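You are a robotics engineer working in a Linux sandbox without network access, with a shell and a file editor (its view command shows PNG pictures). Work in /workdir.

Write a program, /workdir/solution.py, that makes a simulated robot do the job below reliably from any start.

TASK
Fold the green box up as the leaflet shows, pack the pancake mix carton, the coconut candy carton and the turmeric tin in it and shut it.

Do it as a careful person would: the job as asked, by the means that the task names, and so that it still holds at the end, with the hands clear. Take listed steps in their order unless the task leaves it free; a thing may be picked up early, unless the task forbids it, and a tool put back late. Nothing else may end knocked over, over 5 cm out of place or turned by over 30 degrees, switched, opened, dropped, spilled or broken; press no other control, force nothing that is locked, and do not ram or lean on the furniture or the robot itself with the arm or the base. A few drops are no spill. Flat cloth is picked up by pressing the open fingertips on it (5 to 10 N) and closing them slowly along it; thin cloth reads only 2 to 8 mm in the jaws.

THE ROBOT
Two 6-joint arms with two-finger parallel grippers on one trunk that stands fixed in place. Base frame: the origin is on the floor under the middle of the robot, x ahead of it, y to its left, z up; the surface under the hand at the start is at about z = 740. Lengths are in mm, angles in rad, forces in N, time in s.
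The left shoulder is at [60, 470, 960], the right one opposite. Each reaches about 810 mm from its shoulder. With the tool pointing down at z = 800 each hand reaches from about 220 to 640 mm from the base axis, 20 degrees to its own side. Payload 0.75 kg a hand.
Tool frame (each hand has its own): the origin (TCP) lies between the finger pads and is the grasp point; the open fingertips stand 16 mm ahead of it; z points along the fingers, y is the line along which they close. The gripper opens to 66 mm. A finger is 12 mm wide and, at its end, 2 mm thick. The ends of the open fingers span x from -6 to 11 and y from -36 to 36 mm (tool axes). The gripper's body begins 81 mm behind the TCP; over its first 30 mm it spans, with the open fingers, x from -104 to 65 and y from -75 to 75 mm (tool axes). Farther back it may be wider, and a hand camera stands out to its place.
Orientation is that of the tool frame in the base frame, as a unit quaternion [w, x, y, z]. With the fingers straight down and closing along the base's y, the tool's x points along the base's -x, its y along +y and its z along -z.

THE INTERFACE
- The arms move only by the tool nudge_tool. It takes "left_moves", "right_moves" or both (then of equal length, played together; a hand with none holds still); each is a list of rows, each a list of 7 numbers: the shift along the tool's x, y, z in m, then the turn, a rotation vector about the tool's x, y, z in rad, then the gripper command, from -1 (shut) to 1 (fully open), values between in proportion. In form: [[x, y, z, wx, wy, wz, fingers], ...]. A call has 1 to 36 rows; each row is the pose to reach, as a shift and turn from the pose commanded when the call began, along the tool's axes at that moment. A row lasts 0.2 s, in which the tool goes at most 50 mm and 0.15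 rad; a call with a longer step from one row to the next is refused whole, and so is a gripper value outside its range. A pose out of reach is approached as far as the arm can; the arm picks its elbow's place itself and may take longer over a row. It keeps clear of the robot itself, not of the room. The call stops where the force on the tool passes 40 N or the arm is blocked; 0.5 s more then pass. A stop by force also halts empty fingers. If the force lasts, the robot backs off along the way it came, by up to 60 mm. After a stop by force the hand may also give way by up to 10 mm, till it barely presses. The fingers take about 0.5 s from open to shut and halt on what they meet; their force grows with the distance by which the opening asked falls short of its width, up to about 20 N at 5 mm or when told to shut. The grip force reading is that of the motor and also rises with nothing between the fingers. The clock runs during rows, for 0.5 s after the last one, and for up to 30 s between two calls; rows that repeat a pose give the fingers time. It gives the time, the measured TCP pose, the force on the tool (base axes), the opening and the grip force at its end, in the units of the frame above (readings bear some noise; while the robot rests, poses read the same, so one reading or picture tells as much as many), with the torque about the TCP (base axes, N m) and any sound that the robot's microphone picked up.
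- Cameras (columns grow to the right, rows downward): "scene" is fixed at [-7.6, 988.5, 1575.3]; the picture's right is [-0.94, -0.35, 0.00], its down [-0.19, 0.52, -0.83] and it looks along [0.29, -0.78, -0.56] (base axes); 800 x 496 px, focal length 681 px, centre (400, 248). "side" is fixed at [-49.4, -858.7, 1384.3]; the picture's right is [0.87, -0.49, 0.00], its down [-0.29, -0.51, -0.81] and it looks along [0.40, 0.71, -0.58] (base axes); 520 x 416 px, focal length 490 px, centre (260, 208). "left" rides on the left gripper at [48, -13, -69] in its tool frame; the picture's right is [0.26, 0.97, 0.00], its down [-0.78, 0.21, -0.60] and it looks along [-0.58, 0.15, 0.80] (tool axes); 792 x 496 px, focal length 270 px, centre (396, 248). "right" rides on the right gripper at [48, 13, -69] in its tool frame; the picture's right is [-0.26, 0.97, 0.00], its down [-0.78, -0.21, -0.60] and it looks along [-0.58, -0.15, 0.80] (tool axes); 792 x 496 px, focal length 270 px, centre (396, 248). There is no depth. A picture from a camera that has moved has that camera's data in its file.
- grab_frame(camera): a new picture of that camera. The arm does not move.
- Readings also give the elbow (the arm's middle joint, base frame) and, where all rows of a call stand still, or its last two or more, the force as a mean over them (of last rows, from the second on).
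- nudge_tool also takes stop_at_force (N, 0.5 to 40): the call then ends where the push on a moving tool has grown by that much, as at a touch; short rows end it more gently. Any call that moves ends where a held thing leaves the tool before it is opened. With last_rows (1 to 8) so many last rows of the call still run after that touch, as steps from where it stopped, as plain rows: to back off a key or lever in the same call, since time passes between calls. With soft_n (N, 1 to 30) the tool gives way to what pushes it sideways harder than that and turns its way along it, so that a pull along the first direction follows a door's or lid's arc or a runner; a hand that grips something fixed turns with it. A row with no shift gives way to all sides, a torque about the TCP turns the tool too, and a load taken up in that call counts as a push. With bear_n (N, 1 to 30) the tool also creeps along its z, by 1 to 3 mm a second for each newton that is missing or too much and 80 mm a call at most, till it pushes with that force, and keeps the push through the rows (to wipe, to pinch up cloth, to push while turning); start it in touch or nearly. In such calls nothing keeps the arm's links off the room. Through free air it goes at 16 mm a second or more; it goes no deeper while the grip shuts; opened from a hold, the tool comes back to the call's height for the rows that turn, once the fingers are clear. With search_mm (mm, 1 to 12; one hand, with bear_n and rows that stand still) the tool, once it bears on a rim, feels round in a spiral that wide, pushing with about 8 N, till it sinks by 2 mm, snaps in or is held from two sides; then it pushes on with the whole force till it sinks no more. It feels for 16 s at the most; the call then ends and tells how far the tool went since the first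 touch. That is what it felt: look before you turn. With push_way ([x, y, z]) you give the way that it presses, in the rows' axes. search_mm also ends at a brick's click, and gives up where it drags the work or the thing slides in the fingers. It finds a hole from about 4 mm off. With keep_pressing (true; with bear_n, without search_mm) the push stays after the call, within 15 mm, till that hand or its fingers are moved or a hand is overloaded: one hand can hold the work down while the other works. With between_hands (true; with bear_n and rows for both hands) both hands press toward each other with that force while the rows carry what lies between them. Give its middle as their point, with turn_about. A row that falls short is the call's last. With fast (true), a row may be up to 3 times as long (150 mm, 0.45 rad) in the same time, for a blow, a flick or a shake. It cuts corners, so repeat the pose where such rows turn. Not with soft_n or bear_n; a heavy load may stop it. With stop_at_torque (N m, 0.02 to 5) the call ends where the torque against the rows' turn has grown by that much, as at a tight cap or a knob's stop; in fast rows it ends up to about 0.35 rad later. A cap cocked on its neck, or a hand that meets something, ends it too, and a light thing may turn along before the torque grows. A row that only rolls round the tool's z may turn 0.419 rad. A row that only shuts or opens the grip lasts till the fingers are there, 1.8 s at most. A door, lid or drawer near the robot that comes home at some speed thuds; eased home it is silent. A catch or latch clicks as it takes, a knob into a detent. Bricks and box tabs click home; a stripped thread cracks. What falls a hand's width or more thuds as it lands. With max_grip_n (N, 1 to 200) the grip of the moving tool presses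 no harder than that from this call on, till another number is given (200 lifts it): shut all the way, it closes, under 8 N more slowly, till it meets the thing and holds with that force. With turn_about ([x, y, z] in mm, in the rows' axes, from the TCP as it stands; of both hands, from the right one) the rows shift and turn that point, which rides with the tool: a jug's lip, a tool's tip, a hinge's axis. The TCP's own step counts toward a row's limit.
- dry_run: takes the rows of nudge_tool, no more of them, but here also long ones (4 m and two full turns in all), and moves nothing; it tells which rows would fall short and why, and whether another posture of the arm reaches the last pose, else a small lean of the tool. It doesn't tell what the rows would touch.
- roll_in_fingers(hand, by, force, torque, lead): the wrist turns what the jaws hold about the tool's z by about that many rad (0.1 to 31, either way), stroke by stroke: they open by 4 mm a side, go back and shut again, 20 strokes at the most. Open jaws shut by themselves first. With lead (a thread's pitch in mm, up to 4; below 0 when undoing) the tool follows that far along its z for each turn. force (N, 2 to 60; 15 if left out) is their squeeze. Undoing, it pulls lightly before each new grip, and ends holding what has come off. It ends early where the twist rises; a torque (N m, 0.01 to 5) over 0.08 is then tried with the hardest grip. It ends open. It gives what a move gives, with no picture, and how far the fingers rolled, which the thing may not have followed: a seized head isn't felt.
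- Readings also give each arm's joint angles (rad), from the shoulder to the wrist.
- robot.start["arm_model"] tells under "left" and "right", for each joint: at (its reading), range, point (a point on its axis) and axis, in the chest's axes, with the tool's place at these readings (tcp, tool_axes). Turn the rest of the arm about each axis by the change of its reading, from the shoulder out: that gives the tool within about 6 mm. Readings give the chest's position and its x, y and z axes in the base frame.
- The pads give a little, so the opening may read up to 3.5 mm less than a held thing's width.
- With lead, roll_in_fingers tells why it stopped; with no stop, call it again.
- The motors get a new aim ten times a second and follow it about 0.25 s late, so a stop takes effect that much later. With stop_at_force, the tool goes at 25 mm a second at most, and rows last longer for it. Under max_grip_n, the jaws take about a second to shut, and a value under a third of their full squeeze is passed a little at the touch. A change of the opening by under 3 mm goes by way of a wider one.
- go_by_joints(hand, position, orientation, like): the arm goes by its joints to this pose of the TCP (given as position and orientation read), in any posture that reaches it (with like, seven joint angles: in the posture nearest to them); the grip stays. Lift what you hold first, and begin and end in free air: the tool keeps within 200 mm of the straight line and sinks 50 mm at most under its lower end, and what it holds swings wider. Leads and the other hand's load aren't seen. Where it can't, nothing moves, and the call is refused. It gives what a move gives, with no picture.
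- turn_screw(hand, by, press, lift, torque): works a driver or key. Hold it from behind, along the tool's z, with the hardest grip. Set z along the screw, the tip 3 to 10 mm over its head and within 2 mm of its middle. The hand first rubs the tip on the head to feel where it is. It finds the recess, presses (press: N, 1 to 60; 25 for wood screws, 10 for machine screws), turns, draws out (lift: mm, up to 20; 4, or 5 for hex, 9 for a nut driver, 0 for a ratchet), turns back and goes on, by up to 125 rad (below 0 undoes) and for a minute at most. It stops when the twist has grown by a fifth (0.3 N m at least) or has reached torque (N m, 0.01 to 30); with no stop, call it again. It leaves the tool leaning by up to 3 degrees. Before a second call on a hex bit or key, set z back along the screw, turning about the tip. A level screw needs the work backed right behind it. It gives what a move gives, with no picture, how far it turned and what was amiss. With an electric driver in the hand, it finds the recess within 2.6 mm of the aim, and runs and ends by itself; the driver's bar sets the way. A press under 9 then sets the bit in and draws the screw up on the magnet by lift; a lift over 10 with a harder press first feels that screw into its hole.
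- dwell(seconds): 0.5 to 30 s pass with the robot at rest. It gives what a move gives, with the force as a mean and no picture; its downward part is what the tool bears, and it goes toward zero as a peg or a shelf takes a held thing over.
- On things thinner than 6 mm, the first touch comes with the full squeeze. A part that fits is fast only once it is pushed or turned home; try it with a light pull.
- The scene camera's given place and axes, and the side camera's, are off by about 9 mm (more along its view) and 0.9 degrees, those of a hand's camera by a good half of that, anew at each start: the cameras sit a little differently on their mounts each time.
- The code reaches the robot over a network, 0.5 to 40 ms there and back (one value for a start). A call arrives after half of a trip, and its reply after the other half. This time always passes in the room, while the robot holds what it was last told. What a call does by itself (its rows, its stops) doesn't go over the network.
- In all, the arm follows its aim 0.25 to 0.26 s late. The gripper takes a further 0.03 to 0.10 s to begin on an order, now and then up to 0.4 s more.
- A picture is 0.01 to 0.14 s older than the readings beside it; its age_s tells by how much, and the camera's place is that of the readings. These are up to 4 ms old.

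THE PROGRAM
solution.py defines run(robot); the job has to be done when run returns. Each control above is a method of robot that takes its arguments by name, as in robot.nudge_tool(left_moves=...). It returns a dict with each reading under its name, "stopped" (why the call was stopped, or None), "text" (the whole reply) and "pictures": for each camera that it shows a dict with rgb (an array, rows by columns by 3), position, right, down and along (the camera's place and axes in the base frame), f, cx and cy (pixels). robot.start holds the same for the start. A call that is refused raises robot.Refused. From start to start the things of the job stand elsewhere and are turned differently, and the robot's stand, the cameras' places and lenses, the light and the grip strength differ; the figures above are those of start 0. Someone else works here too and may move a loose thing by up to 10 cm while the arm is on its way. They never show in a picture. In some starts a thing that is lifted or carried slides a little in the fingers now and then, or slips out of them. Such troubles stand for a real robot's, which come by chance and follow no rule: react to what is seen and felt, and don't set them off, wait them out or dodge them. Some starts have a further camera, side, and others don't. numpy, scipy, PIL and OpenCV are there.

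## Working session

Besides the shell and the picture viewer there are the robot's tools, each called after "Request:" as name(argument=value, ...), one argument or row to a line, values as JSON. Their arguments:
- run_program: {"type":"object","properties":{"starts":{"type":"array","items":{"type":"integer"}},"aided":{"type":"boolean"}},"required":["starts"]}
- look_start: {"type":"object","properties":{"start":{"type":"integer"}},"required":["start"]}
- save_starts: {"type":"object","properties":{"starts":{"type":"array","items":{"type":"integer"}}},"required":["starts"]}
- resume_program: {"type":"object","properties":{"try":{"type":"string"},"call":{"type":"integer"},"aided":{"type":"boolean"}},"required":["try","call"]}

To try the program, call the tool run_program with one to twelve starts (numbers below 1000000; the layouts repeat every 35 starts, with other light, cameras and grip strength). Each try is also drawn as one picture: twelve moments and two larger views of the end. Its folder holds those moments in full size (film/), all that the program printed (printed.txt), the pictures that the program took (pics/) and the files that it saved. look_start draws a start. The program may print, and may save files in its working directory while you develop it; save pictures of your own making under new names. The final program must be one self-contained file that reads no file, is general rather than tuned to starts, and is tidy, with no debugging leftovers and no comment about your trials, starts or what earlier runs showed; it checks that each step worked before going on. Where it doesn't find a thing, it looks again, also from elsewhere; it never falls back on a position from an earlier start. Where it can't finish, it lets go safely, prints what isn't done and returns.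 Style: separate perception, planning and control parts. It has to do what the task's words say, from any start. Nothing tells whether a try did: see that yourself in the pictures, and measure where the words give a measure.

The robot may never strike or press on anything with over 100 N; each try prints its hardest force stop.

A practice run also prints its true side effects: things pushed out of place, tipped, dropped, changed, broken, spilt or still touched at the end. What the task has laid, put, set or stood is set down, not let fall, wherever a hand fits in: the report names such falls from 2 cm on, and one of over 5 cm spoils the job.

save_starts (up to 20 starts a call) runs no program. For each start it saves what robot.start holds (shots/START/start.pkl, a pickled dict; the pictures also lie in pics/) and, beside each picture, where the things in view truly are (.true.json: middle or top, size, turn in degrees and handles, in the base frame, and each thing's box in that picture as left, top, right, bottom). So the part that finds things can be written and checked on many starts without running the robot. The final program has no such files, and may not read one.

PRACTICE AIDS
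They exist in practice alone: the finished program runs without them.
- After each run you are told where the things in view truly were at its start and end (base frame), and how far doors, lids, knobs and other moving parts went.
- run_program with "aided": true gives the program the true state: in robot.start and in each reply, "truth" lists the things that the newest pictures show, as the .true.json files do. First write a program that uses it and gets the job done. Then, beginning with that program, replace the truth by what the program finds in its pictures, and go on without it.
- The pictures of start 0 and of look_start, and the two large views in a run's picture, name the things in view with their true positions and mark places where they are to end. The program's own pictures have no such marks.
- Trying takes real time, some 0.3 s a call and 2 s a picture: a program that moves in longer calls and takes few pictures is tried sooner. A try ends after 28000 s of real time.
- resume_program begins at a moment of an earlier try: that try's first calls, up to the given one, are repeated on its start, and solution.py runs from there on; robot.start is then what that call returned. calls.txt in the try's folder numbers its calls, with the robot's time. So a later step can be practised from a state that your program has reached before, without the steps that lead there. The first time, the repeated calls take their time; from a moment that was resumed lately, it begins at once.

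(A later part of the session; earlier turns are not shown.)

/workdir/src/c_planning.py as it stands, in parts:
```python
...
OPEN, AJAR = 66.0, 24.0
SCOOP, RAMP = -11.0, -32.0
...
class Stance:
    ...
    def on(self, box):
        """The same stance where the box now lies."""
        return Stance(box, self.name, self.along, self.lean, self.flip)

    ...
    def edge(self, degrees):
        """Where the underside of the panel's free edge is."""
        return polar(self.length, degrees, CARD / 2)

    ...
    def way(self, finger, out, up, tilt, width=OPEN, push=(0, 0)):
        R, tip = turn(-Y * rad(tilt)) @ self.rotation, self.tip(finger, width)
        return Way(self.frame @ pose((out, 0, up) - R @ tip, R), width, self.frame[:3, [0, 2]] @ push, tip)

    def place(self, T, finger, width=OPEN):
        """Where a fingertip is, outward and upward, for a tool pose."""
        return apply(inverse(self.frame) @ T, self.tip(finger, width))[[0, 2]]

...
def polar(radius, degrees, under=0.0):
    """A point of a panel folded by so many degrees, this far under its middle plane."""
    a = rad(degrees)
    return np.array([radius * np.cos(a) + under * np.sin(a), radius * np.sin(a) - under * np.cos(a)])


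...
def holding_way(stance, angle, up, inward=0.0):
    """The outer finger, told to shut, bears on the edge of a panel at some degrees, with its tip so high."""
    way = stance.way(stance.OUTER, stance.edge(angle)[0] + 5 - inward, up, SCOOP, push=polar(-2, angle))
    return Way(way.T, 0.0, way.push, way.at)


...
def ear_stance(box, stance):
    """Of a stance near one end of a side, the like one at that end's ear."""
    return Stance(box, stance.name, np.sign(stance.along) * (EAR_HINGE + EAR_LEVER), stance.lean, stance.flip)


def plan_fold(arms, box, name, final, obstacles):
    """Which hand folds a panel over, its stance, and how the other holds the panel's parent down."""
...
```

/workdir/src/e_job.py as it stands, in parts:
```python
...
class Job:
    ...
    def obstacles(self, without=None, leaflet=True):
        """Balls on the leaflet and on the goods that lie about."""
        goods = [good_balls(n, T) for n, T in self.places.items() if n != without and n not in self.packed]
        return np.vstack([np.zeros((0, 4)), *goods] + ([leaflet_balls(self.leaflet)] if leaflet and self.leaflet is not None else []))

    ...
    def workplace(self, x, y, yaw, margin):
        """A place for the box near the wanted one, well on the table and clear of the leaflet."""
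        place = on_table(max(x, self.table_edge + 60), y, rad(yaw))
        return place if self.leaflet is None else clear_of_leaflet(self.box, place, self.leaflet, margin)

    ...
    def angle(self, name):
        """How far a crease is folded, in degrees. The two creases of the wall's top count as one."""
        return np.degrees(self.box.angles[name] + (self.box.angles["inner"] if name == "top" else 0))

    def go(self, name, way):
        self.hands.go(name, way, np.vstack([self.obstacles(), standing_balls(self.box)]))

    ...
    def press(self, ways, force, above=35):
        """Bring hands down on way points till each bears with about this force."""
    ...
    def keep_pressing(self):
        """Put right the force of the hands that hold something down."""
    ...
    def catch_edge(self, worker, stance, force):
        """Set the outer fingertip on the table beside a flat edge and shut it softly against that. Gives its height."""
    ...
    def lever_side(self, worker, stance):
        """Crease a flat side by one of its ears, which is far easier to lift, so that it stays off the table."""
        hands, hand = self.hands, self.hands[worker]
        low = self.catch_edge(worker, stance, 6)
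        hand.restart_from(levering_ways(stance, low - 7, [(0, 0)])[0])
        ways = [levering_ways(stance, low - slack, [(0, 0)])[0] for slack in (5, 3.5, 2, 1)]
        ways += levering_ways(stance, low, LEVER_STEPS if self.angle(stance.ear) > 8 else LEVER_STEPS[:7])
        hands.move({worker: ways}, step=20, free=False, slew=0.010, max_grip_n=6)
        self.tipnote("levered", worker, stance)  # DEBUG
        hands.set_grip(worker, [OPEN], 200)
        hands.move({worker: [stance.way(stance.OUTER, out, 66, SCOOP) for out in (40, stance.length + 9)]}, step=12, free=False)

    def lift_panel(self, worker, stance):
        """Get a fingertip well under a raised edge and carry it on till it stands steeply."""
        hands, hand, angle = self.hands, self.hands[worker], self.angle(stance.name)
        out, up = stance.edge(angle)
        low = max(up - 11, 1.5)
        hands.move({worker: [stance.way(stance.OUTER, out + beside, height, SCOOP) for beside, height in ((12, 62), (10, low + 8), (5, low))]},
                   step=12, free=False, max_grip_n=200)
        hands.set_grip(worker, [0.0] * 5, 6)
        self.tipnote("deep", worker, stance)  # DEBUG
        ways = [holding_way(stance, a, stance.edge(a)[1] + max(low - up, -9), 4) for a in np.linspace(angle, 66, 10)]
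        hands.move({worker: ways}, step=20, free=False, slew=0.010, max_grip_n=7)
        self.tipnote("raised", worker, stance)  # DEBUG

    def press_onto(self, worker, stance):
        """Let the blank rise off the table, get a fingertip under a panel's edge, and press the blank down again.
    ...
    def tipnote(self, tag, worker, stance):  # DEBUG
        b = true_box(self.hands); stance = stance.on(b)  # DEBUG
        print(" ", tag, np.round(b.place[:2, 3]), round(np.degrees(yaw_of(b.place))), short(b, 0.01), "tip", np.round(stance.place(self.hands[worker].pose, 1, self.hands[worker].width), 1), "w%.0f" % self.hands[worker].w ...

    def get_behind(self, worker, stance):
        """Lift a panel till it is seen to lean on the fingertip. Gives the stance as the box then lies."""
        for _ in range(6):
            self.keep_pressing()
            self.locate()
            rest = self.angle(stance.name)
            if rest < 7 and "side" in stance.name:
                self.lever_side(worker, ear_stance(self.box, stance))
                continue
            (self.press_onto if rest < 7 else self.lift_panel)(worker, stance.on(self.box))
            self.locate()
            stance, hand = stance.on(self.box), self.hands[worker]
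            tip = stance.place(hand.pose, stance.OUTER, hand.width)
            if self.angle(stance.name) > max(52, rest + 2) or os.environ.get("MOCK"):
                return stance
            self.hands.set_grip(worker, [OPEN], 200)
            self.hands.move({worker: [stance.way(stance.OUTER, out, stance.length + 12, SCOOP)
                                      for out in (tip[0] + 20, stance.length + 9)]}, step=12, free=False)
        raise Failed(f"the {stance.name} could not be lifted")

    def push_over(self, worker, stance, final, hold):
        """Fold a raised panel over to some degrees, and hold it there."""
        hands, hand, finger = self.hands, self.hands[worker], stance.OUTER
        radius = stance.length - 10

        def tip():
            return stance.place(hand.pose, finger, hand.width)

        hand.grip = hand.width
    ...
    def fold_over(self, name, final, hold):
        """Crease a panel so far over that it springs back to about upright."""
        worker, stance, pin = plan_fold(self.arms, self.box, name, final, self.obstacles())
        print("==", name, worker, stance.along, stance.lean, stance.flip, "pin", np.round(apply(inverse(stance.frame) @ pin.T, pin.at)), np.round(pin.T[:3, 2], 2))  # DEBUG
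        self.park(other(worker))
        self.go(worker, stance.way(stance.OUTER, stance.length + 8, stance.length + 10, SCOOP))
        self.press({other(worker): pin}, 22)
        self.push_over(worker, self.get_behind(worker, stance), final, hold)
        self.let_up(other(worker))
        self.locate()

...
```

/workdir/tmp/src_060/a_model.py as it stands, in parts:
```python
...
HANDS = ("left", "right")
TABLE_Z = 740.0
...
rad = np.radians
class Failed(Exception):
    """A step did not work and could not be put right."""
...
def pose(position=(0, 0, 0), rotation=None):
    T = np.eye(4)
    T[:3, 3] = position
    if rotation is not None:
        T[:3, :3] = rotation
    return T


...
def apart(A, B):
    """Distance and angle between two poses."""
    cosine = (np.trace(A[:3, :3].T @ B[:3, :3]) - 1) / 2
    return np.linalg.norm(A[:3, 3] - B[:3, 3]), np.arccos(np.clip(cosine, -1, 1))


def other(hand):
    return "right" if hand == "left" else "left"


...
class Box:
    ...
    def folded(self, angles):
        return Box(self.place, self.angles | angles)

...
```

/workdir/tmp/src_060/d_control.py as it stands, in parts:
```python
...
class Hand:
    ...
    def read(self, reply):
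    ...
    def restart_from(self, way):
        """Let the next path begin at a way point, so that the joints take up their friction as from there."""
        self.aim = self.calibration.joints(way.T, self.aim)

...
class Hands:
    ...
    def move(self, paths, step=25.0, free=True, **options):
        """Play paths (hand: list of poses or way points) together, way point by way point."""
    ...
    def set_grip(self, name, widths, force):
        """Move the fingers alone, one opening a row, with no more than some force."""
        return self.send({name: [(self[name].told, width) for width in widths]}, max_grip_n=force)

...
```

```bash
cd /workdir; cat src/d_control.py; sed -n 316,336p src/c_planning.py
```

```text
# =====================================================================================
# CONTROL: the two hands
# =====================================================================================

class Hand:
    """One arm's state: what it was told, what it reads, and how far its joints trail."""

    STIFFNESS = np.array([230.0, 230.0, 230.0, 115.0, 115.0, 60.0]) * 1000

    def __init__(self, name, start):
        self.name = name
        self.arm = Arm(name, start)
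        self.calibration = Calibration(self.arm)
        self.read(start)
        self.told = self.aim = self.q = np.array(start["arm_model"][name]["at"])[Arm.JOINTS]
        self.way = np.zeros(6)
        self.strain = np.zeros(6)
        self.grip = 66.0
        self.trail = {1: np.array([-.003, -.009, -.007, -.005, -.002, -.005]),
                      -1: np.array([.003, .0048, .003, .005, .007, .005])}

    def read(self, reply):
        q = np.array(reply[self.name + "_joint angles"])[Arm.JOINTS]
        tcp = self.arm.tool(q)[:3, 3]
        J = self.arm.levers(q, tcp)
        self.q = q + J @ np.linalg.solve(J.T @ J + 1e5 * np.eye(3), reply[self.name + "_position"] - tcp)
        self.force = np.array(reply[self.name + "_wrist_force"])
        self.moment = np.array(reply[self.name + "_moment"])
        self.width = reply[self.name + "_grip_width"]

    @property
    def pose(self):
        """Where the tool truly is."""
        return self.calibration.tool(self.q)

    @property
    def goal(self):
        """Where the tool was last sent."""
        return self.calibration.tool(self.aim)

    def restart_from(self, way):
        """Let the next path begin at a way point, so that the joints take up their friction as from there."""
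        self.aim = self.calibration.joints(way.T, self.aim)

    def strain_for(self, q, way):
        """How far beyond their places the joints have to be told, to exert a way point's force."""
        return self.arm.levers(q, apply(self.arm.tool(q), way.at)) @ way.push / self.STIFFNESS

    def give(self, at, force):
        """How far a point of the tool yields to a force."""
        levers = self.arm.levers(self.q, apply(self.arm.tool(self.q), at))
        return levers.T @ (levers @ force / self.STIFFNESS)

    def trail_scale(self, q, way):
        """A shoulder that lifts trails in proportion to the weight that it bears."""
        scale = np.ones(6)
        if way[1] < 0:
            scale[1] = max(self.arm.weight_torques(q)[1], 2.0)
        return scale

    def expected_trail(self, q, way):
        return np.where(way > 0, self.trail[1], np.where(way < 0, self.trail[-1], 0)) * self.trail_scale(q, way)

    def learn_trail(self, joints):
        """Take in how far the given joints trail after a move through free air."""
        seen = (self.q - self.told) / self.trail_scale(self.q, self.way)
        for j in np.flatnonzero(joints):
            self.trail[self.way[j]][j] += 0.35 * (seen[j] - self.trail[self.way[j]][j])


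class Hands:
    """Moves the hands along paths of true poses, making up for the joints' friction."""

    def __init__(self, robot):
        self.robot = robot
        self.hand = {name: Hand(name, robot.start) for name in HANDS}
        self.heard = ""
        self.carrying = False

    def __getitem__(self, name):
        return self.hand[name]

    def look(self, camera):
        picture = self.robot.grab_frame(camera=camera)["pictures"][camera]
        if camera in HANDS:
            return View(picture, self[camera].calibration, self[camera].q)
        return View(picture)

    def move(self, paths, step=25.0, free=True, **options):
        """Play paths (hand: list of poses or way points) together, way point by way point."""
        paths = {h: [w if isinstance(w, Way) else Way(w) for w in path] for h, path in paths.items()}
        count = max(len(path) for path in paths.values())
        now = {h: (self[h].goal, self[h].aim, self[h].grip, self[h].strain) for h in paths}
        rows = {h: [] for h in paths}
        for k in range(count):
            targets = {h: path[min(k, len(path) - 1)] for h, path in paths.items()}
            gaps = np.array([apart(now[h][0], targets[h].T) for h in paths])
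            pieces = int(max(gaps[:, 0].max() / step, gaps[:, 1].max() / min(0.1, step / 120))) + 1
            for h, way in targets.items():
                start, q, grip_was, strain_was = now[h]
                grip = grip_was if way.grip is None else way.grip
                for share in np.arange(1, pieces + 1) / pieces:
                    q = self[h].calibration.joints(blend(start, way.T, share), q)
                    if q is None:
                        raise Failed(f"the {h} hand cannot reach {np.round(way.T[:3, 3])}")
                    strain = strain_was + (self[h].strain_for(q, way) - strain_was) * share
                    rows[h].append((q, grip_was + (grip - grip_was) * share, strain))
                now[h] = (way.T, q, grip, strain)
        return self.play(rows, free, **options)

    def balls(self, name):
        return arm_balls(self[name].arm, self[name].q, self[name].grip)

    def go(self, name, way, obstacles):
        """Go to a way point through free air, around some balls and the other arm."""
        hand = self[name]
        way = way if isinstance(way, Way) else Way(way)
        grip = hand.grip if way.grip is None else way.grip
        q = hand.calibration.joints(way.T)
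        if q is None:
            raise Failed(f"the {name} hand cannot reach {np.round(way.T[:3, 3])}")
        path, least = plan_route(hand.arm, hand.aim, q, max(grip, hand.grip),
                                 np.vstack([obstacles, self.balls(other(name))]))
        if least < 4:
            raise Failed(f"the {name} hand has no free way to {np.round(way.T[:3, 3])}")
        return self.play({name: [(q, grip, np.zeros(6)) for q in path]})

    def set_grip(self, name, widths, force):
        """Move the fingers alone, one opening a row, with no more than some force."""
        return self.send({name: [(self[name].told, width) for width in widths]}, max_grip_n=force)

    def play(self, rows, free=True, slew=1.0, **options):
        """Send rows of joint angles, openings and strains, each joint told ahead by what it will trail."""
        orders, travel = {}, {}
        for h, path in rows.items():
            hand = self[h]
            orders[h], travel[h], loose, mark = [], np.zeros(6), hand.told - hand.strain, hand.aim.copy()
            lead = loose - hand.aim
            for q, grip, strain in path:
                change = q - mark
                moves = np.abs(change) > np.where(change * hand.way > 0, 0.0, 0.0015)
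                way = np.where(moves, np.sign(change), hand.way)
                travel[h] = np.where(way == hand.way, travel[h], 0) + np.abs(change) * moves
                loose = np.where(moves, q - hand.expected_trail(q, way), loose)
                mark, hand.way = np.where(moves, q, mark), way
                lead = lead + np.clip(loose - q - lead, -slew, slew)
                orders[h].append((q + lead + strain, grip))
            hand.aim, hand.strain = path[-1][0], path[-1][2]
        reply = self.send(orders, **options)
        if free and not reply["stopped"]:
            for h in rows:
                if not self[h].strain.any():
                    self[h].learn_trail((travel[h] > 0.03) & (self[h].way != 0))
        return reply

    def send(self, orders, **options):
        """Turn orders into the robot's rows, in as many calls as it takes."""
        names = list(orders)
        last = {h: self[h].told for h in names}
        steps = []
        for k in range(len(orders[names[0]])):
            gaps = np.array([apart(self[h].arm.tool(last[h]), self[h].arm.tool(orders[h][k][0])) for h in names])
            pieces = int(max(gaps[:, 0].max() / 46, gaps[:, 1].max() / 0.135)) + 1
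            for i in range(1, pieces + 1):
                steps.append({h: (last[h] + (orders[h][k][0] - last[h]) * i / pieces, orders[h][k][1]) for h in names})
            last = {h: orders[h][k][0] for h in names}
        while steps:
            batch, moves = steps[:36], {}
            for h in batch[0]:
                back = inverse(self[h].arm.tool(self[h].told))
                shifts = [(back @ self[h].arm.tool(s[h][0]), s[h][1]) for s in batch]
                moves[h + "_moves"] = [[*map(float, D[:3, 3] / 1000), *map(float, turn_vector(D[:3, :3])),
                                        float(np.clip(grip / 33 - 1, -1, 1))] for D, grip in shifts]
                self[h].told, self[h].grip = batch[-1][h]
            reply = self.robot.nudge_tool(**moves, **options)
            self.take(reply)
            why = reply["stopped"] or ("a pose was out of reach" if "out of reach" in reply["text"] else "")
            if why:
                print("stopped:", why, [self[h].force for h in HANDS])  # DEBUG
                holding = {h: (self[h].told, self[h].grip) for h in HANDS}
                for hand in self.hand.values():
                    hand.told = hand.q
                if "held thing left" in why and not self.carrying:
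                    done = int(re.search(r"row (\d+)", why)[1]) if "row" in why else len(batch)
                    rest = [holding | step for step in steps[min(done, len(steps) - 1):]]
                    return self.send({h: [step[h] for step in rest] for h in HANDS}, **options)
                for hand in self.hand.values():
                    hand.aim, hand.way, hand.strain = hand.q, np.zeros(6), np.zeros(6)
                raise Stopped(why)
            steps = steps[36:]
        return reply

    def dwell(self, seconds):
        self.take(self.robot.dwell(seconds=seconds))

    def take(self, reply):
        self.reply = reply
        for hand in self.hand.values():
            hand.read(reply)
        for line in reply["text"].split("\n"):
            if "sound" in line or "click" in line or "heard" in line:
                self.heard += line + "\n"
                print("HEARD", line)  # DEBUG

    def settle(self, *names, within=0.8):
        """Take out what is left between goal and reading, in free air."""
        for _ in range(3):
            orders = {}
            for h in names:
                hand = self[h]
                distance, angle = apart(hand.pose, hand.goal)
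                if distance > within or angle > 0.015:
                    miss = hand.aim - hand.q
                    moves = np.abs(miss) > np.array([.001, .001, .0015, .004, .003, .008])
                    way = np.where(moves, np.sign(miss), hand.way)
                    told = np.where(way == hand.way, hand.told + miss * moves,
                                    hand.aim - 0.9 * hand.expected_trail(hand.aim, way))
                    hand.way = way
                    orders[h] = [(told, hand.grip)]
            if not orders:
                return
            self.send(orders)
            if eared:
                ways = levering_ways(ear_stance(box, stance), 0, LEVER_STEPS[::10]) + ways + sweeping_ways(stance, (45, 90))
            options.append(((lean / 18) ** 2 + abs(along) / 150, ways, stance))
        for cost, stance, swept in rank(arms[worker], options, [(standing, 8, 0), (obstacles, 15, 0)], 8):
            line = 14 * np.sign(stance.along) * eared
            spots = [((v / 12) ** 2 + (out + 70) ** 2 / 700, apply(stance.frame, (out, line + v, CARD / 2)))
                     for out in (-75, -90, -105, -120) for v in (-15, 0, 15) if not eared or v * line <= 0]
            avoid = [(swept, 24, 0), (moving, 10, 0), (standing, 10, 0), (obstacles, 15, 0)]
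            for more, pin, _ in rank(arms[other(worker)], pin_options(arms[other(worker)], spots), avoid):
                plans.append((cost + more, worker, stance, pin))
    return best_of(plans, "the " + name)


def plan_pin(arm, box, spots, avoid):
    """How a hand best presses on one of some spots of the flat blank, the first of them for choice."""
    spots = [(k / 2, apply(box.place, (x, y, CARD))) for k, (x, y) in enumerate(spots)]
    return best_of(rank(arm, pin_options(arm, spots), avoid), "holding the box")[0]


def plan_precrease(arms, box, name, obstacles):
    """The right hand's stance at the lid's end of the blank, to fold the lid up."""
```

```bash
cd /workdir; cp -r src tmp/src_065; python3 - <<'E'
import re
p='src/e_job.py'; s=open(p).read()
s=s.replace('''    def lift_panel(self, worker, stance):''','''    def lift_by_tip(self, worker, stance):
        """Crease a flat panel that bends easily by friction on its edge, so that it stays off the table."""
        hands, hand = self.hands, self.hands[worker]
        low = self.catch_edge(worker, stance, 6)
        hand.restart_from(holding_way(stance, 0, low - 7, 4))
        ways = [holding_way(stance, 0, low - slack, 4) for slack in (5, 3.5, 2, 1)]
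        ways += [holding_way(stance, a, polar(stance.length, a)[1] + low, 4) for a in 56 * np.linspace(0.08, 1, 12) ** 1.5]
        hands.move({worker: ways}, step=20, free=False, slew=0.010, max_grip_n=6)
        self.tipnote("tipped", worker, stance)  # DEBUG
        self.let_panel_go(worker, stance)

    def let_panel_go(self, worker, stance):
        hand = self.hands[worker]
        outs = stance.place(hand.pose, stance.OUTER, hand.width)[0] + 20, stance.length + 9
        self.hands.set_grip(worker, [OPEN], 200)
        self.hands.move({worker: [stance.way(stance.OUTER, out, 66, SCOOP) for out in outs]}, step=12, free=False)

    def lift_panel(self, worker, stance):''')
s=s.replace('''        hands.set_grip(worker, [OPEN], 200)
        hands.move({worker: [stance.way(stance.OUTER, out, 66, SCOOP) for out in (40, stance.length + 9)]}, step=12, free=False)

''','''        self.let_panel_go(worker, stance)

''')
a=s.index('    def get_behind'); b=s.index('    def push_over')
s=s[:a]+'''    def get_behind(self, worker, stance):
        """Lift a panel till it is seen to lean on the fingertip. Gives the stance as the box then lies."""
        for _ in range(7):
            self.keep_pressing()
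            self.locate()
            stance, rest = stance.on(self.box), self.angle(stance.name)
            if rest > 52:
                out, up = stance.edge(min(rest, 80))
                self.hands.move({worker: [stance.way(stance.OUTER, out + 14, up + rise, SCOOP) for rise in (15, -12)]}, step=12, free=False)
                return stance
            if rest >= 7:
                self.lift_panel(worker, stance)
            elif "side" in stance.name:
                self.lever_side(worker, ear_stance(self.box, stance))
                continue
            elif stance.name == "top":
                self.lift_by_tip(worker, stance)
                continue
            else:
                self.press_onto(worker, stance)
            self.locate()
            if self.angle(stance.name) + self.angle("front") * (stance.name == "top") > 52:
                return stance.on(self.box)
            self.let_panel_go(worker, stance)
        raise Failed(f"the {stance.name} could not be lifted")

'''+s[b:]
s=s.replace('''        worker, stance, pin = plan_fold(self.arms, self.box, name, final, self.obstacles())
''','''        self.box = self.box.folded({"back": 0, "lid": 0})
        worker, stance, pin = plan_fold(self.arms, self.box, name, final, self.obstacles())
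''')
s=s.replace('''        self.go(worker, stance.way(stance.OUTER, stance.length + 8, stance.length + 10, SCOOP))
        self.press({other(worker): pin}, 22)
''','''        self.go(worker, stance.way(stance.OUTER, stance.length + 8, 70, SCOOP))
        self.press({other(worker): pin}, 22, 35 if "side" in name else 60)
''')
s+='''
    def withdraw(self):
        """Let go of everything and take both hands up."""
        self.pins = {}
        for h in HANDS:
            hand = self.hands[h]
            hand.grip = min(hand.width + 10, OPEN)
            for _ in range(2):
                try:
                    T = hand.pose
                    rise = max(TABLE_Z + 105 - T[2, 3], 0)
                    self.hands.move({h: [T, T] + [pose(share * (0.7 * rise * Z - 0.3 * rise * T[:3, 2])) @ T for share in (0.2, 1)]},
                                    step=12, free=False, max_grip_n=200)
                    break
                except Failed as trouble:
                    print(f"Withdrawing the {h} hand: {trouble}")

    def achieve(self, what, done, step, *arguments):
        """Try a step till it is seen to be done."""
        for _ in range(3):
            if done():
                return
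            try:
                step(*arguments)
            except Failed as trouble:
                print(f"Trouble with {what}: {trouble}")
                self.withdraw()
                self.locate()
        if not done():
            raise Failed(f"{what} did not work")

    def bring_to(self, move, x, y, yaw, margin):
        """Get the box to about a place."""
        target = self.workplace(x, y, yaw, margin)
        self.achieve("placing the box", lambda: np.all(np.less(apart(self.box.place, target), (13, rad(4.5)))), move, target)

    def crease(self, name, least, final, hold):
        self.achieve("folding the " + name, lambda: self.angle(name) > least, self.fold_over, name, final, hold)
'''
open(p,'w').write(s)
E
grep -n "class Failed" -A8 src/a_model.py; cat tools/mock.py; cat tools/build.sh; cat dev/e15.py dev/e20.py
```

```text
24:class Failed(Exception):
25-    """A step did not work and could not be put right."""
26-
27-
28-class Stopped(Failed):
29-    """The robot ended a move early."""
30-
31-
32-def unit(v):
"""mock.py [run_dir call]: runs solution.py on an ideal robot to catch errors"""
import sys,os,pickle,glob,json,io,contextlib; os.environ['MOCK']='1'
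sys.path.insert(0,'/workdir'); sys.path.insert(0,'/workdir/tools')
import numpy as np, solution as S, common
s0=common.start(0)
class Robot:
    class Refused(Exception): pass
    def __init__(s,start):
        s.start=start; s.arm={h:S.Arm(h,s0) for h in S.HANDS}; s.r=dict(start); s.t=0; s.calls=0
        s.q={h:np.array(start[h+'_joint angles'])[S.Arm.JOINTS] for h in S.HANDS}
    def nudge_tool(s,**k):
        s.calls+=1
        for h in S.HANDS:
            rows=k.get(h+'_moves')
            if not rows: continue
            T0=s.arm[h].tool(s.q[h]); n=len(rows)
            for r in rows:
                q=s.arm[h].joints(T0@S.pose(np.array(r[:3])*1000,S.turn(r[3:6])),s.q[h])
                if q is None: print('MOCK unreachable',h); continue
                s.q[h]=q
            s.r[h+'_joint angles']=list(np.insert(s.q[h],2,0)); s.r[h+'_position']=list(s.arm[h].tool(s.q[h])[:3,3]); s.r[h+'_grip_width']=(rows[-1][6]+1)*33
        s.t+=n*.2+.5
        return dict(s.r,stopped=None,text='')
    def grab_frame(s,camera): s.calls+=1; return dict(pictures={camera:s0['pictures'][camera]},truth=s.r.get('truth',[]))
    def go_by_joints(s,**k): return dict(s.r,stopped=None,text='')
    def dwell(s,seconds): return dict(s.r,stopped=None,text='')
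if len(sys.argv)>2:
    t=[l.split()[1] for l in open(sys.argv[1]+'/calls.txt') if l.split()[0]==sys.argv[2]][0]
    fs=[f for f in glob.glob('/workdir/tmp/st/*.pkl') if abs(float(os.path.basename(f).split('_')[0])-float(t))<.06]
    start=pickle.load(open(max(fs,key=os.path.getmtime),'rb'))['reply']
else:
    start=dict(s0,truth=list(common.truth(0).values()))
R=Robot(start); out=io.StringIO()
try:
    with contextlib.redirect_stdout(out): S.run(R)
finally:
    L=out.getvalue().split('\n'); print('\n'.join([l for l in L[:-4] if 'MOCK' in l][:8]+L[-int(os.environ.get("N",4)):])); print('mock time',round(R.t),'calls',R.calls)
#!/bin/bash
# build.sh [extra files]: concatenates src into solution.py
cd /workdir; cat src/[a-z]_*.py "$@" > solution.py
def run(robot):
    J=job(robot)
    state(J)
    if os.environ.get('MOCK'): Job.get_behind=lambda s,w,st:(s.lift_panel(w,st),st)[1];Job.locate=lambda s:None
    J.drag(on_table(375,0,np.pi)); state(J)
    if os.environ.get('MOCK'): J.box.place=on_table(375,0,np.pi)
    J.fold_ears('front',154); state(J)
    J.fold_ears('back',160); state(J)
    J.fold_front(); state(J)
def run(robot):
    J=job(robot); state(J)
    M=os.environ.get('MOCK')
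    if M: Job.get_behind=lambda s,w,st:(s.lift_panel(w,st),st)[1];Job.locate=lambda s:None
    for n,a in (('far wing',164),('near wing',164),('flap',110)):
        J.fold_over(n,a,5 if a>130 else 2); state(J)
        if M: J.box=J.box.folded({n:rad(.6*(a-10))})
    J.park('right')
    J.tow(on_table(385,30,np.pi)); state(J)
    if M: J.box.place=on_table(385,30,np.pi)
    J.shut()
    J.park('left'); J.park('right'); J.hands.dwell(5); J.locate(); state(J)
```

```bash
cd /workdir; sed -n 150,294p src/a_model.py; sed -n 1,175p src/b_perception.py
```

```text
        masses = ((1, 0.3 * self.shoulder + 0.7 * elbow, 0.79), (3, 0.38 * elbow + 0.62 * wrist, 0.73),
                  (5, apply(T, (-10.0, 0.0, -117.0)), 0.72))
        pivots = (self.shoulder, self.shoulder, elbow, wrist, wrist, wrist)
        torques = np.zeros(6)
        for link, centre, mass in masses:
            for j in range(1, link + 1):
                arm = centre - pivots[j]
                torques[j] += 0.00981 * mass * (axes[j][1] * arm[0] - axes[j][0] * arm[1])
        return torques


class Calibration:
    """How a hand and its camera truly lie, given the arm's joint readings.

    The values are six joint offsets, six sags per N m of weight, and the camera's shift and turn
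    on its mount.
    """

    SPREAD = np.r_[[0.03] * 6, 1e-5, 0.002, 0.004, 0.015, 0.015, 1e-5, [4.0] * 3, [0.008] * 3]

    def __init__(self, arm):
        self.arm = arm
        self.values = np.zeros(18)
        right, along = unit((0.2567 * arm.side, 0.9665, 0.0)), unit((-0.5774, 0.1533 * arm.side, 0.8019))
        down = unit(np.cross(along, right))
        self.mount = pose((47.8, -12.6 * arm.side, -69.4), np.array([np.cross(down, along), down, along]).T)

    def error(self, q):
        return self.values[:6] + self.values[6:12] * self.arm.weight_torques(q)

    def tool(self, q):
        return self.arm.tool(q + self.error(q))

    def camera_in_tool(self):
        return pose(self.mount[:3, 3] + self.values[12:15], turn(self.values[15:]) @ self.mount[:3, :3])

    def joints(self, T, near=None):
        """The readings at which the tool truly has this pose."""
        q = self.arm.joints(T, near)
        return None if q is None else q - self.error(q)


# The blank lies flat in the box's frame: origin under the middle of its floor, y toward the lid.
CARD = 2.9
HALF_WIDTH, HALF_DEPTH, WALL = 91.5, 96.6, 53.0
EAR_HINGE, WING_HINGE = 93.3, 87.0
TOP_HINGE, INNER_HINGE, LID_HINGE, FLAP_HINGE = -149.5, -156.3, 149.6, 332.5


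class Panel:
    """One stiff piece of the blank, with the crease that joins it to its parent."""

    def __init__(self, parent, pivot, outward, outline):
        self.parent = parent
        self.pivot = np.array([*pivot, CARD / 2])
        self.outward = np.array([*outward, 0.0])
        self.axis = np.cross(self.outward, Z)
        corners = np.array(outline, float)
        following = np.roll(corners, -1, axis=0)
        if np.sum(corners[:, 0] * following[:, 1] - corners[:, 1] * following[:, 0]) < 0:
            corners = corners[::-1]
        self.corners = np.c_[corners, np.zeros(len(corners))]
        points, normals = [], []
        for a, b in zip(self.corners, np.roll(self.corners, -1, axis=0)):
            for step in np.arange(3.0, np.linalg.norm(b - a) - 2.9, 5.0):
                points.append(a + step * unit(b - a))
                normals.append(np.cross(unit(b - a), Z))
        self.edge_points, self.edge_normals = np.array(points), np.array(normals)


def make_panels():
    def both(half):
        return half + [(-x, y) for x, y in reversed(half)]

    panels = {
        "floor": Panel(None, (0, 0), (0, 1), both([(HALF_WIDTH, -HALF_DEPTH), (HALF_WIDTH, HALF_DEPTH)])),
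        "front": Panel("floor", (0, -HALF_DEPTH), (0, -1), both([(91.5, -HALF_DEPTH), (91.5, TOP_HINGE)])),
        "top": Panel("front", (0, TOP_HINGE), (0, -1), both([(89.3, TOP_HINGE), (89.3, INNER_HINGE)])),
        "inner": Panel("top", (0, INNER_HINGE), (0, -1), both(
            [(89.2, INNER_HINGE), (86.4, -207.3), (68, -207.3), (66, -210.3), (35, -210.3), (33, -207.3)])),
        "back": Panel("floor", (0, HALF_DEPTH), (0, 1), both([(89.5, HALF_DEPTH), (89.5, LID_HINGE)])),
        "lid": Panel("back", (0, LID_HINGE), (0, 1), both([(WING_HINGE, LID_HINGE), (WING_HINGE, FLAP_HINGE)])),
        "flap": Panel("lid", (0, FLAP_HINGE), (0, 1), both([(82.2, FLAP_HINGE), (70, 377)])),
    }
    for s, name in ((1, "near"), (-1, "far")):
        def mirrored(outline, sy=1):
            return [(s * x, sy * y) for x, y in outline]

        ear = [(94.0, EAR_HINGE), (143, EAR_HINGE), (143, 133.3), (133.6, 152.4), (94.0, 152.4)]
        panels[name + " side"] = Panel("floor", (s * HALF_WIDTH, 0), (s, 0), mirrored(
            [(HALF_WIDTH, -EAR_HINGE), (144.9, -EAR_HINGE), (144.9, EAR_HINGE), (HALF_WIDTH, EAR_HINGE)]))
        panels[name + " front ear"] = Panel(name + " side", (s * 118.7, -EAR_HINGE), (0, -1), mirrored(ear, -1))
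        panels[name + " back ear"] = Panel(name + " side", (s * 118.7, EAR_HINGE), (0, 1), mirrored(ear))
        panels[name + " wing"] = Panel("lid", (s * WING_HINGE, 255.0), (s, 0), mirrored(
            [(WING_HINGE, 153.3), (101, 162), (113.5, 175.7), (121.8, 188.5), (129, 202.5), (129, 308.7),
             (WING_HINGE, 325.8)]))
    return panels


PANELS = make_panels()


class Box:
    """Where the box lies and how far each crease is folded, from 0 when flat."""

    def __init__(self, place, angles=None):
        self.place = place
        self.angles = dict.fromkeys(PANELS, 0.0) | (angles or {})

    def folded(self, angles):
        return Box(self.place, self.angles | angles)

    def frames(self):
        """For each panel, the motion from the flat blank's frame to the room."""
        frames = {}
        for name, panel in PANELS.items():
            before = frames[panel.parent] if panel.parent else self.place
            frames[name] = before @ about(panel.pivot, panel.axis * self.angles[name])
        return frames

    @staticmethod
    def hangs_on(name, crease):
        while name and name != crease:
            name = PANELS[name].parent
        return name is not None



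class Good:
    """A thing to pack: its size, its colour, and its place in the box, where its length lies along y."""

    def __init__(self, size, kind, berth, round_=False):
        self.size, self.kind, self.round = np.array(size, float), kind, round_
        self.berth = pose((*berth, CARD), turn(Z * np.pi / 2))
        if round_:
            around = np.linspace(0, 2 * np.pi, 24, endpoint=False)
            outline = np.c_[np.cos(around), np.sin(around)]
        else:
            outline = np.array([(1, 1), (-1, 1), (-1, -1), (1, -1)])
        self.foot = np.c_[outline * self.size[:2] / 2, np.zeros(len(outline))]


GOODS = {"pancake mix carton": Good((130, 55, 24), "white", (35, 0)),
         "coconut candy carton": Good((100, 45, 20), "pink", (-39, -28)),
         "turmeric tin": Good((54, 54, 22), "orange", (-36, 58), True)}

# =====================================================================================
# PERCEPTION
# =====================================================================================

CELL = 4.0
GRID = np.stack(np.meshgrid(np.arange(120, 1000, CELL), np.arange(-700, 700, CELL), indexing="ij"), axis=-1)


def ramp(values, low, high):
    return np.clip((values - low) / (high - low), 0, 1)


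class View:
    """One picture. A hand's picture knows the joint readings that it was taken at."""

    def __init__(self, picture, calibration=None, q=None):
        self.calibration, self.q = calibration, q
        self.f, self.centre = picture["f"], np.array([picture["cx"], picture["cy"]]) - 0.5
        self.given = pose(picture["position"], np.array([picture[k] for k in ("right", "down", "along")]).T)
        self.rgb = np.asarray(picture["rgb"])
        smooth = cv2.GaussianBlur(self.rgb.astype(np.float32), (0, 0), 0.7) + 3
        self.red = smooth[..., 0]
        self.bright = smooth.max(axis=2)
        self.greenness = np.log(smooth[..., 1] / smooth[..., 0])
        self.yellowness = np.log(smooth[..., 1] / smooth[..., 2])
        self.slack = np.zeros(6)
        self.update()

    def update(self):
        """Work the camera's pose out anew from the calibration and this picture's own slack."""
        if self.calibration:
            q = self.q + self.calibration.error(self.q) + self.slack
            self.camera = self.calibration.arm.tool(q) @ self.calibration.camera_in_tool()
        else:
            self.camera = pose(self.given[:3, 3] + self.slack[:3], turn(self.slack[3:]) @ self.given[:3, :3])

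    def slack_spread(self):
        return np.array([.002, .002, .003, .004, .004, .005]) if self.calibration else np.r_[[8.0] * 3, [0.012] * 3]

    def slack_twists(self):
        """How each slack value moves the camera, as rows of a turn and a shift of the origin."""
        if not self.calibration:
            return np.array([np.r_[0, 0, 0, e] for e in np.eye(3)]
                            + [np.r_[e, np.cross(self.camera[:3, 3], e)] for e in np.eye(3)])
        arm = self.calibration.arm
        elbow, wrist, axes, _ = arm.links(self.q + self.calibration.error(self.q))
        return np.c_[axes, np.cross([arm.shoulder, arm.shoulder, elbow, wrist, wrist, wrist], axes)]

    def calibration_twists(self):
        joints = self.slack_twists()
        axes = self.calibration.tool(self.q)[:3, :3].T
        return np.vstack([joints, joints * self.calibration.arm.weight_torques(self.q)[:, None],
                          np.c_[np.zeros((3, 3)), axes], np.c_[axes, np.cross(self.camera[:3, 3], axes)]])

    def local(self, points):
        return (np.asarray(points, float) - self.camera[:3, 3]) @ self.camera[:3, :3]

    def project(self, points):
        p = self.local(points)
        return self.centre + self.f * p[..., :2] / np.maximum(p[..., 2:], 5.0)

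    def on_plane(self, pixels, z):
        rays = np.c_[(np.asarray(pixels, float) - self.centre) / self.f, np.ones(len(pixels))] @ self.camera[:3, :3].T
        return self.camera[:3, 3] + rays * ((z - self.camera[2, 3]) / np.minimum(rays[:, 2:], -1e-3))

    @staticmethod
    def sample(image, pixels):
        return map_coordinates(image, [pixels[..., 1], pixels[..., 0]], order=1, cval=np.nan)

    def fill(self, mask, corners, value=1):
        """Draw a flat polygon into a mask, cut off where it passes behind the camera."""
        p, kept = self.local(corners), []
        for a, b in zip(p, np.roll(p, -1, axis=0)):
            if a[2] > 10:
                kept.append(a)
            if (a[2] > 10) != (b[2] > 10):
                kept.append(a + (b - a) * (10 - a[2]) / (b[2] - a[2]))
        if len(kept) > 2:
            kept = np.array(kept)
            pixels = self.centre + self.f * kept[:, :2] / kept[:, 2:]
            cv2.fillPoly(mask, [np.round(pixels * 8).astype(np.int32)], value, shift=3)

    @cached_property
    def kinds(self):
        """How much each pixel looks like each thing, from 0 to 1, with colours judged against the table's."""
        green, yellow, lit = self.greenness, self.yellowness, ramp(self.bright, 45, 70)
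        plain = (yellow > 0.3) & (np.abs(green + 0.2) < 0.22) & (lit > 0.9)
        usual = [np.median(image[plain]) if plain.any() else value for image, value in ((green, -0.17), (yellow, 0.8))]
        plain &= (np.abs(green - usual[0]) < 0.08) & (np.abs(yellow / usual[1] - 1) < 0.4)

        def around(image):
            small = cv2.resize(image.astype(np.float32), None, fx=0.125, fy=0.125, interpolation=cv2.INTER_AREA)
            return cv2.resize(cv2.GaussianBlur(small, (0, 0), 6), image.shape[::-1])

        table = [(around(image * plain) + 0.02 * value) / (around(plain) + 0.02) for image, value in zip((green, yellow), usual)]
        hue, depth = green - table[0], yellow / table[1]
        odd = ramp(np.hypot(hue / 0.045, (depth - 1) / 0.35), 0.7, 1.4)
        pale, reddish = ramp(depth, 0.55, 0.35), ramp(green, -0.13, -0.2)
        kinds = {"card": ramp(green, 0.08, 0.2) * ramp(self.bright, 25, 45),
                 "table": (1 - odd) * lit,
                 "white": pale * (1 - reddish) * ramp(green, 0.1, 0.04) * ramp(self.bright / np.median(self.bright[plain]) if plain.any() else lit, 0.45, 0.7),
                 "pink": ramp(depth, 0.45, 0.3) * reddish * lit,
                 "orange": odd * ramp(depth, 0.3, 0.45) * ramp(hue, 0.03, 0.0) * lit}
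        return {kind: mask.astype(np.float32) for kind, mask in kinds.items()}

    def from_above(self, kind, height=0.0):
        """A kind's mask as it would lie on the grid, were all that is seen so high above the table."""
        points = np.dstack([GRID, np.full(GRID.shape[:2], TABLE_Z + height)])
        pixels = np.where(self.local(points)[..., 2:] > 40, self.project(points), -9).astype(np.float32)
        return cv2.remap(self.kinds[kind], pixels, None, cv2.INTER_LINEAR)

    def silhouette(self, box):
        mask = np.zeros(self.red.shape, np.uint8)
        for name, frame in box.frames().items():
            self.fill(mask, apply(frame, PANELS[name].corners + Z * CARD / 2))
        return mask


def find_edges(view, box, reach):
    """Match the box's outline with steps from green to table within reach pixels of it.

    Gives the outline's points, their panels, the normals in the picture and the offsets along them.
    """
    names = list(PANELS)
    frames = box.frames()
    low = np.vstack([apply(frames[n], PANELS[n].edge_points) for n in names])
    normal = np.vstack([PANELS[n].edge_normals @ frames[n][:3, :3].T for n in names])
    up = np.vstack([np.tile(frames[n][:3, 2], (len(PANELS[n].edge_points), 1)) for n in names])
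    owner = np.concatenate([[i] * len(PANELS[n].edge_points) for i, n in enumerate(names)])
    along = view.project(low + np.cross(up, normal)) - view.project(low)
    across = np.c_[along[:, 1], -along[:, 0]] / (np.linalg.norm(along, axis=1, keepdims=True) + 1e-9)
    across *= np.sign(np.sum(across * (view.project(low + normal) - view.project(low)), axis=1))[:, None]
    outer = np.sum(across * (view.project(low + CARD * up) - view.project(low)), axis=1) > 0
    points = low + CARD * up * outer[:, None]
    pixels = view.project(points)
    covered = view.silhouette(box).astype(np.float32)
    keep = (view.local(points)[:, 2] > 40) & (view.sample(covered, pixels + 2.5 * across) < 0.3)
    keep &= view.sample(covered, pixels + 5 * across) < 0.3
    points, owner, across, pixels = points[keep], owner[keep], across[keep], pixels[keep]
    steps = np.arange(-reach - 3, reach + 3.01, 0.5)
    line = pixels[:, None] + steps[None, :, None] * across[:, None]
    red, green, yellow = (view.sample(image, line) for image in (view.red, view.greenness, view.yellowness))
    fitting = (green[:, :-12] > 0.15) & (green[:, 12:] < 0.05) & (yellow[:, 12:] > 0.2)
    rise = np.nan_to_num(np.where(fitting, red[:, 7:-5] - red[:, 5:-7], 0))
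    best = np.clip((rise * (1 - 0.4 * np.abs(steps[6:-6]) / reach)).argmax(axis=1), 1, rise.shape[1] - 2)
    a, b, c = (rise[np.arange(len(best)), best + k] for k in (-1, 0, 1))
    found = (a > 0) & (c > 0) & (b > 5)
    offset = steps[6:-6][best] + np.clip(0.25 * (a - c) / np.minimum(a - 2 * b + c, -1e-6), -0.5, 0.5)
    return points[found], owner[found], across[found], offset[found]


def fit_box(views, guess, creases=None, shift=5.0, reaches=(12, 8, 5, 3, 3), calibrations=()):
    """Fit the box's place, the given creases (name: spread) and calibrations to the pictures.

    Gives the box, the number of outline points that agree, and how uncertain each crease stays.
    """
    creases = creases or {}
    first_own = 3 + len(creases)
    first_slack = first_own + 18 * len(calibrations)
    spread = np.concatenate([[shift, shift, shift / 150], list(creases.values())]
                            + [c.SPREAD for c in calibrations] + [v.slack_spread() for v in views])
    x = np.concatenate([np.zeros(first_own)] + [c.values for c in calibrations] + [v.slack for v in views])
    moved = np.array([[Box.hangs_on(name, crease) for crease in creases] for name in PANELS], bool)
    box = guess
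    for reach in reaches:
        frames, rows, offsets = box.frames(), [], []
        own = [np.r_[0, 0, 0, X], np.r_[0, 0, 0, Y], np.r_[Z, np.cross(box.place[:3, 3], Z)]]
        for name in creases:
            axis = frames[name][:3, :3] @ PANELS[name].axis
            own.append(np.r_[axis, np.cross(apply(frames[name], PANELS[name].pivot), axis)])
        for i, view in enumerate(views):
            view.update()
            points, owner, across, offset = find_edges(view, box, reach)
            p = view.local(points)
```

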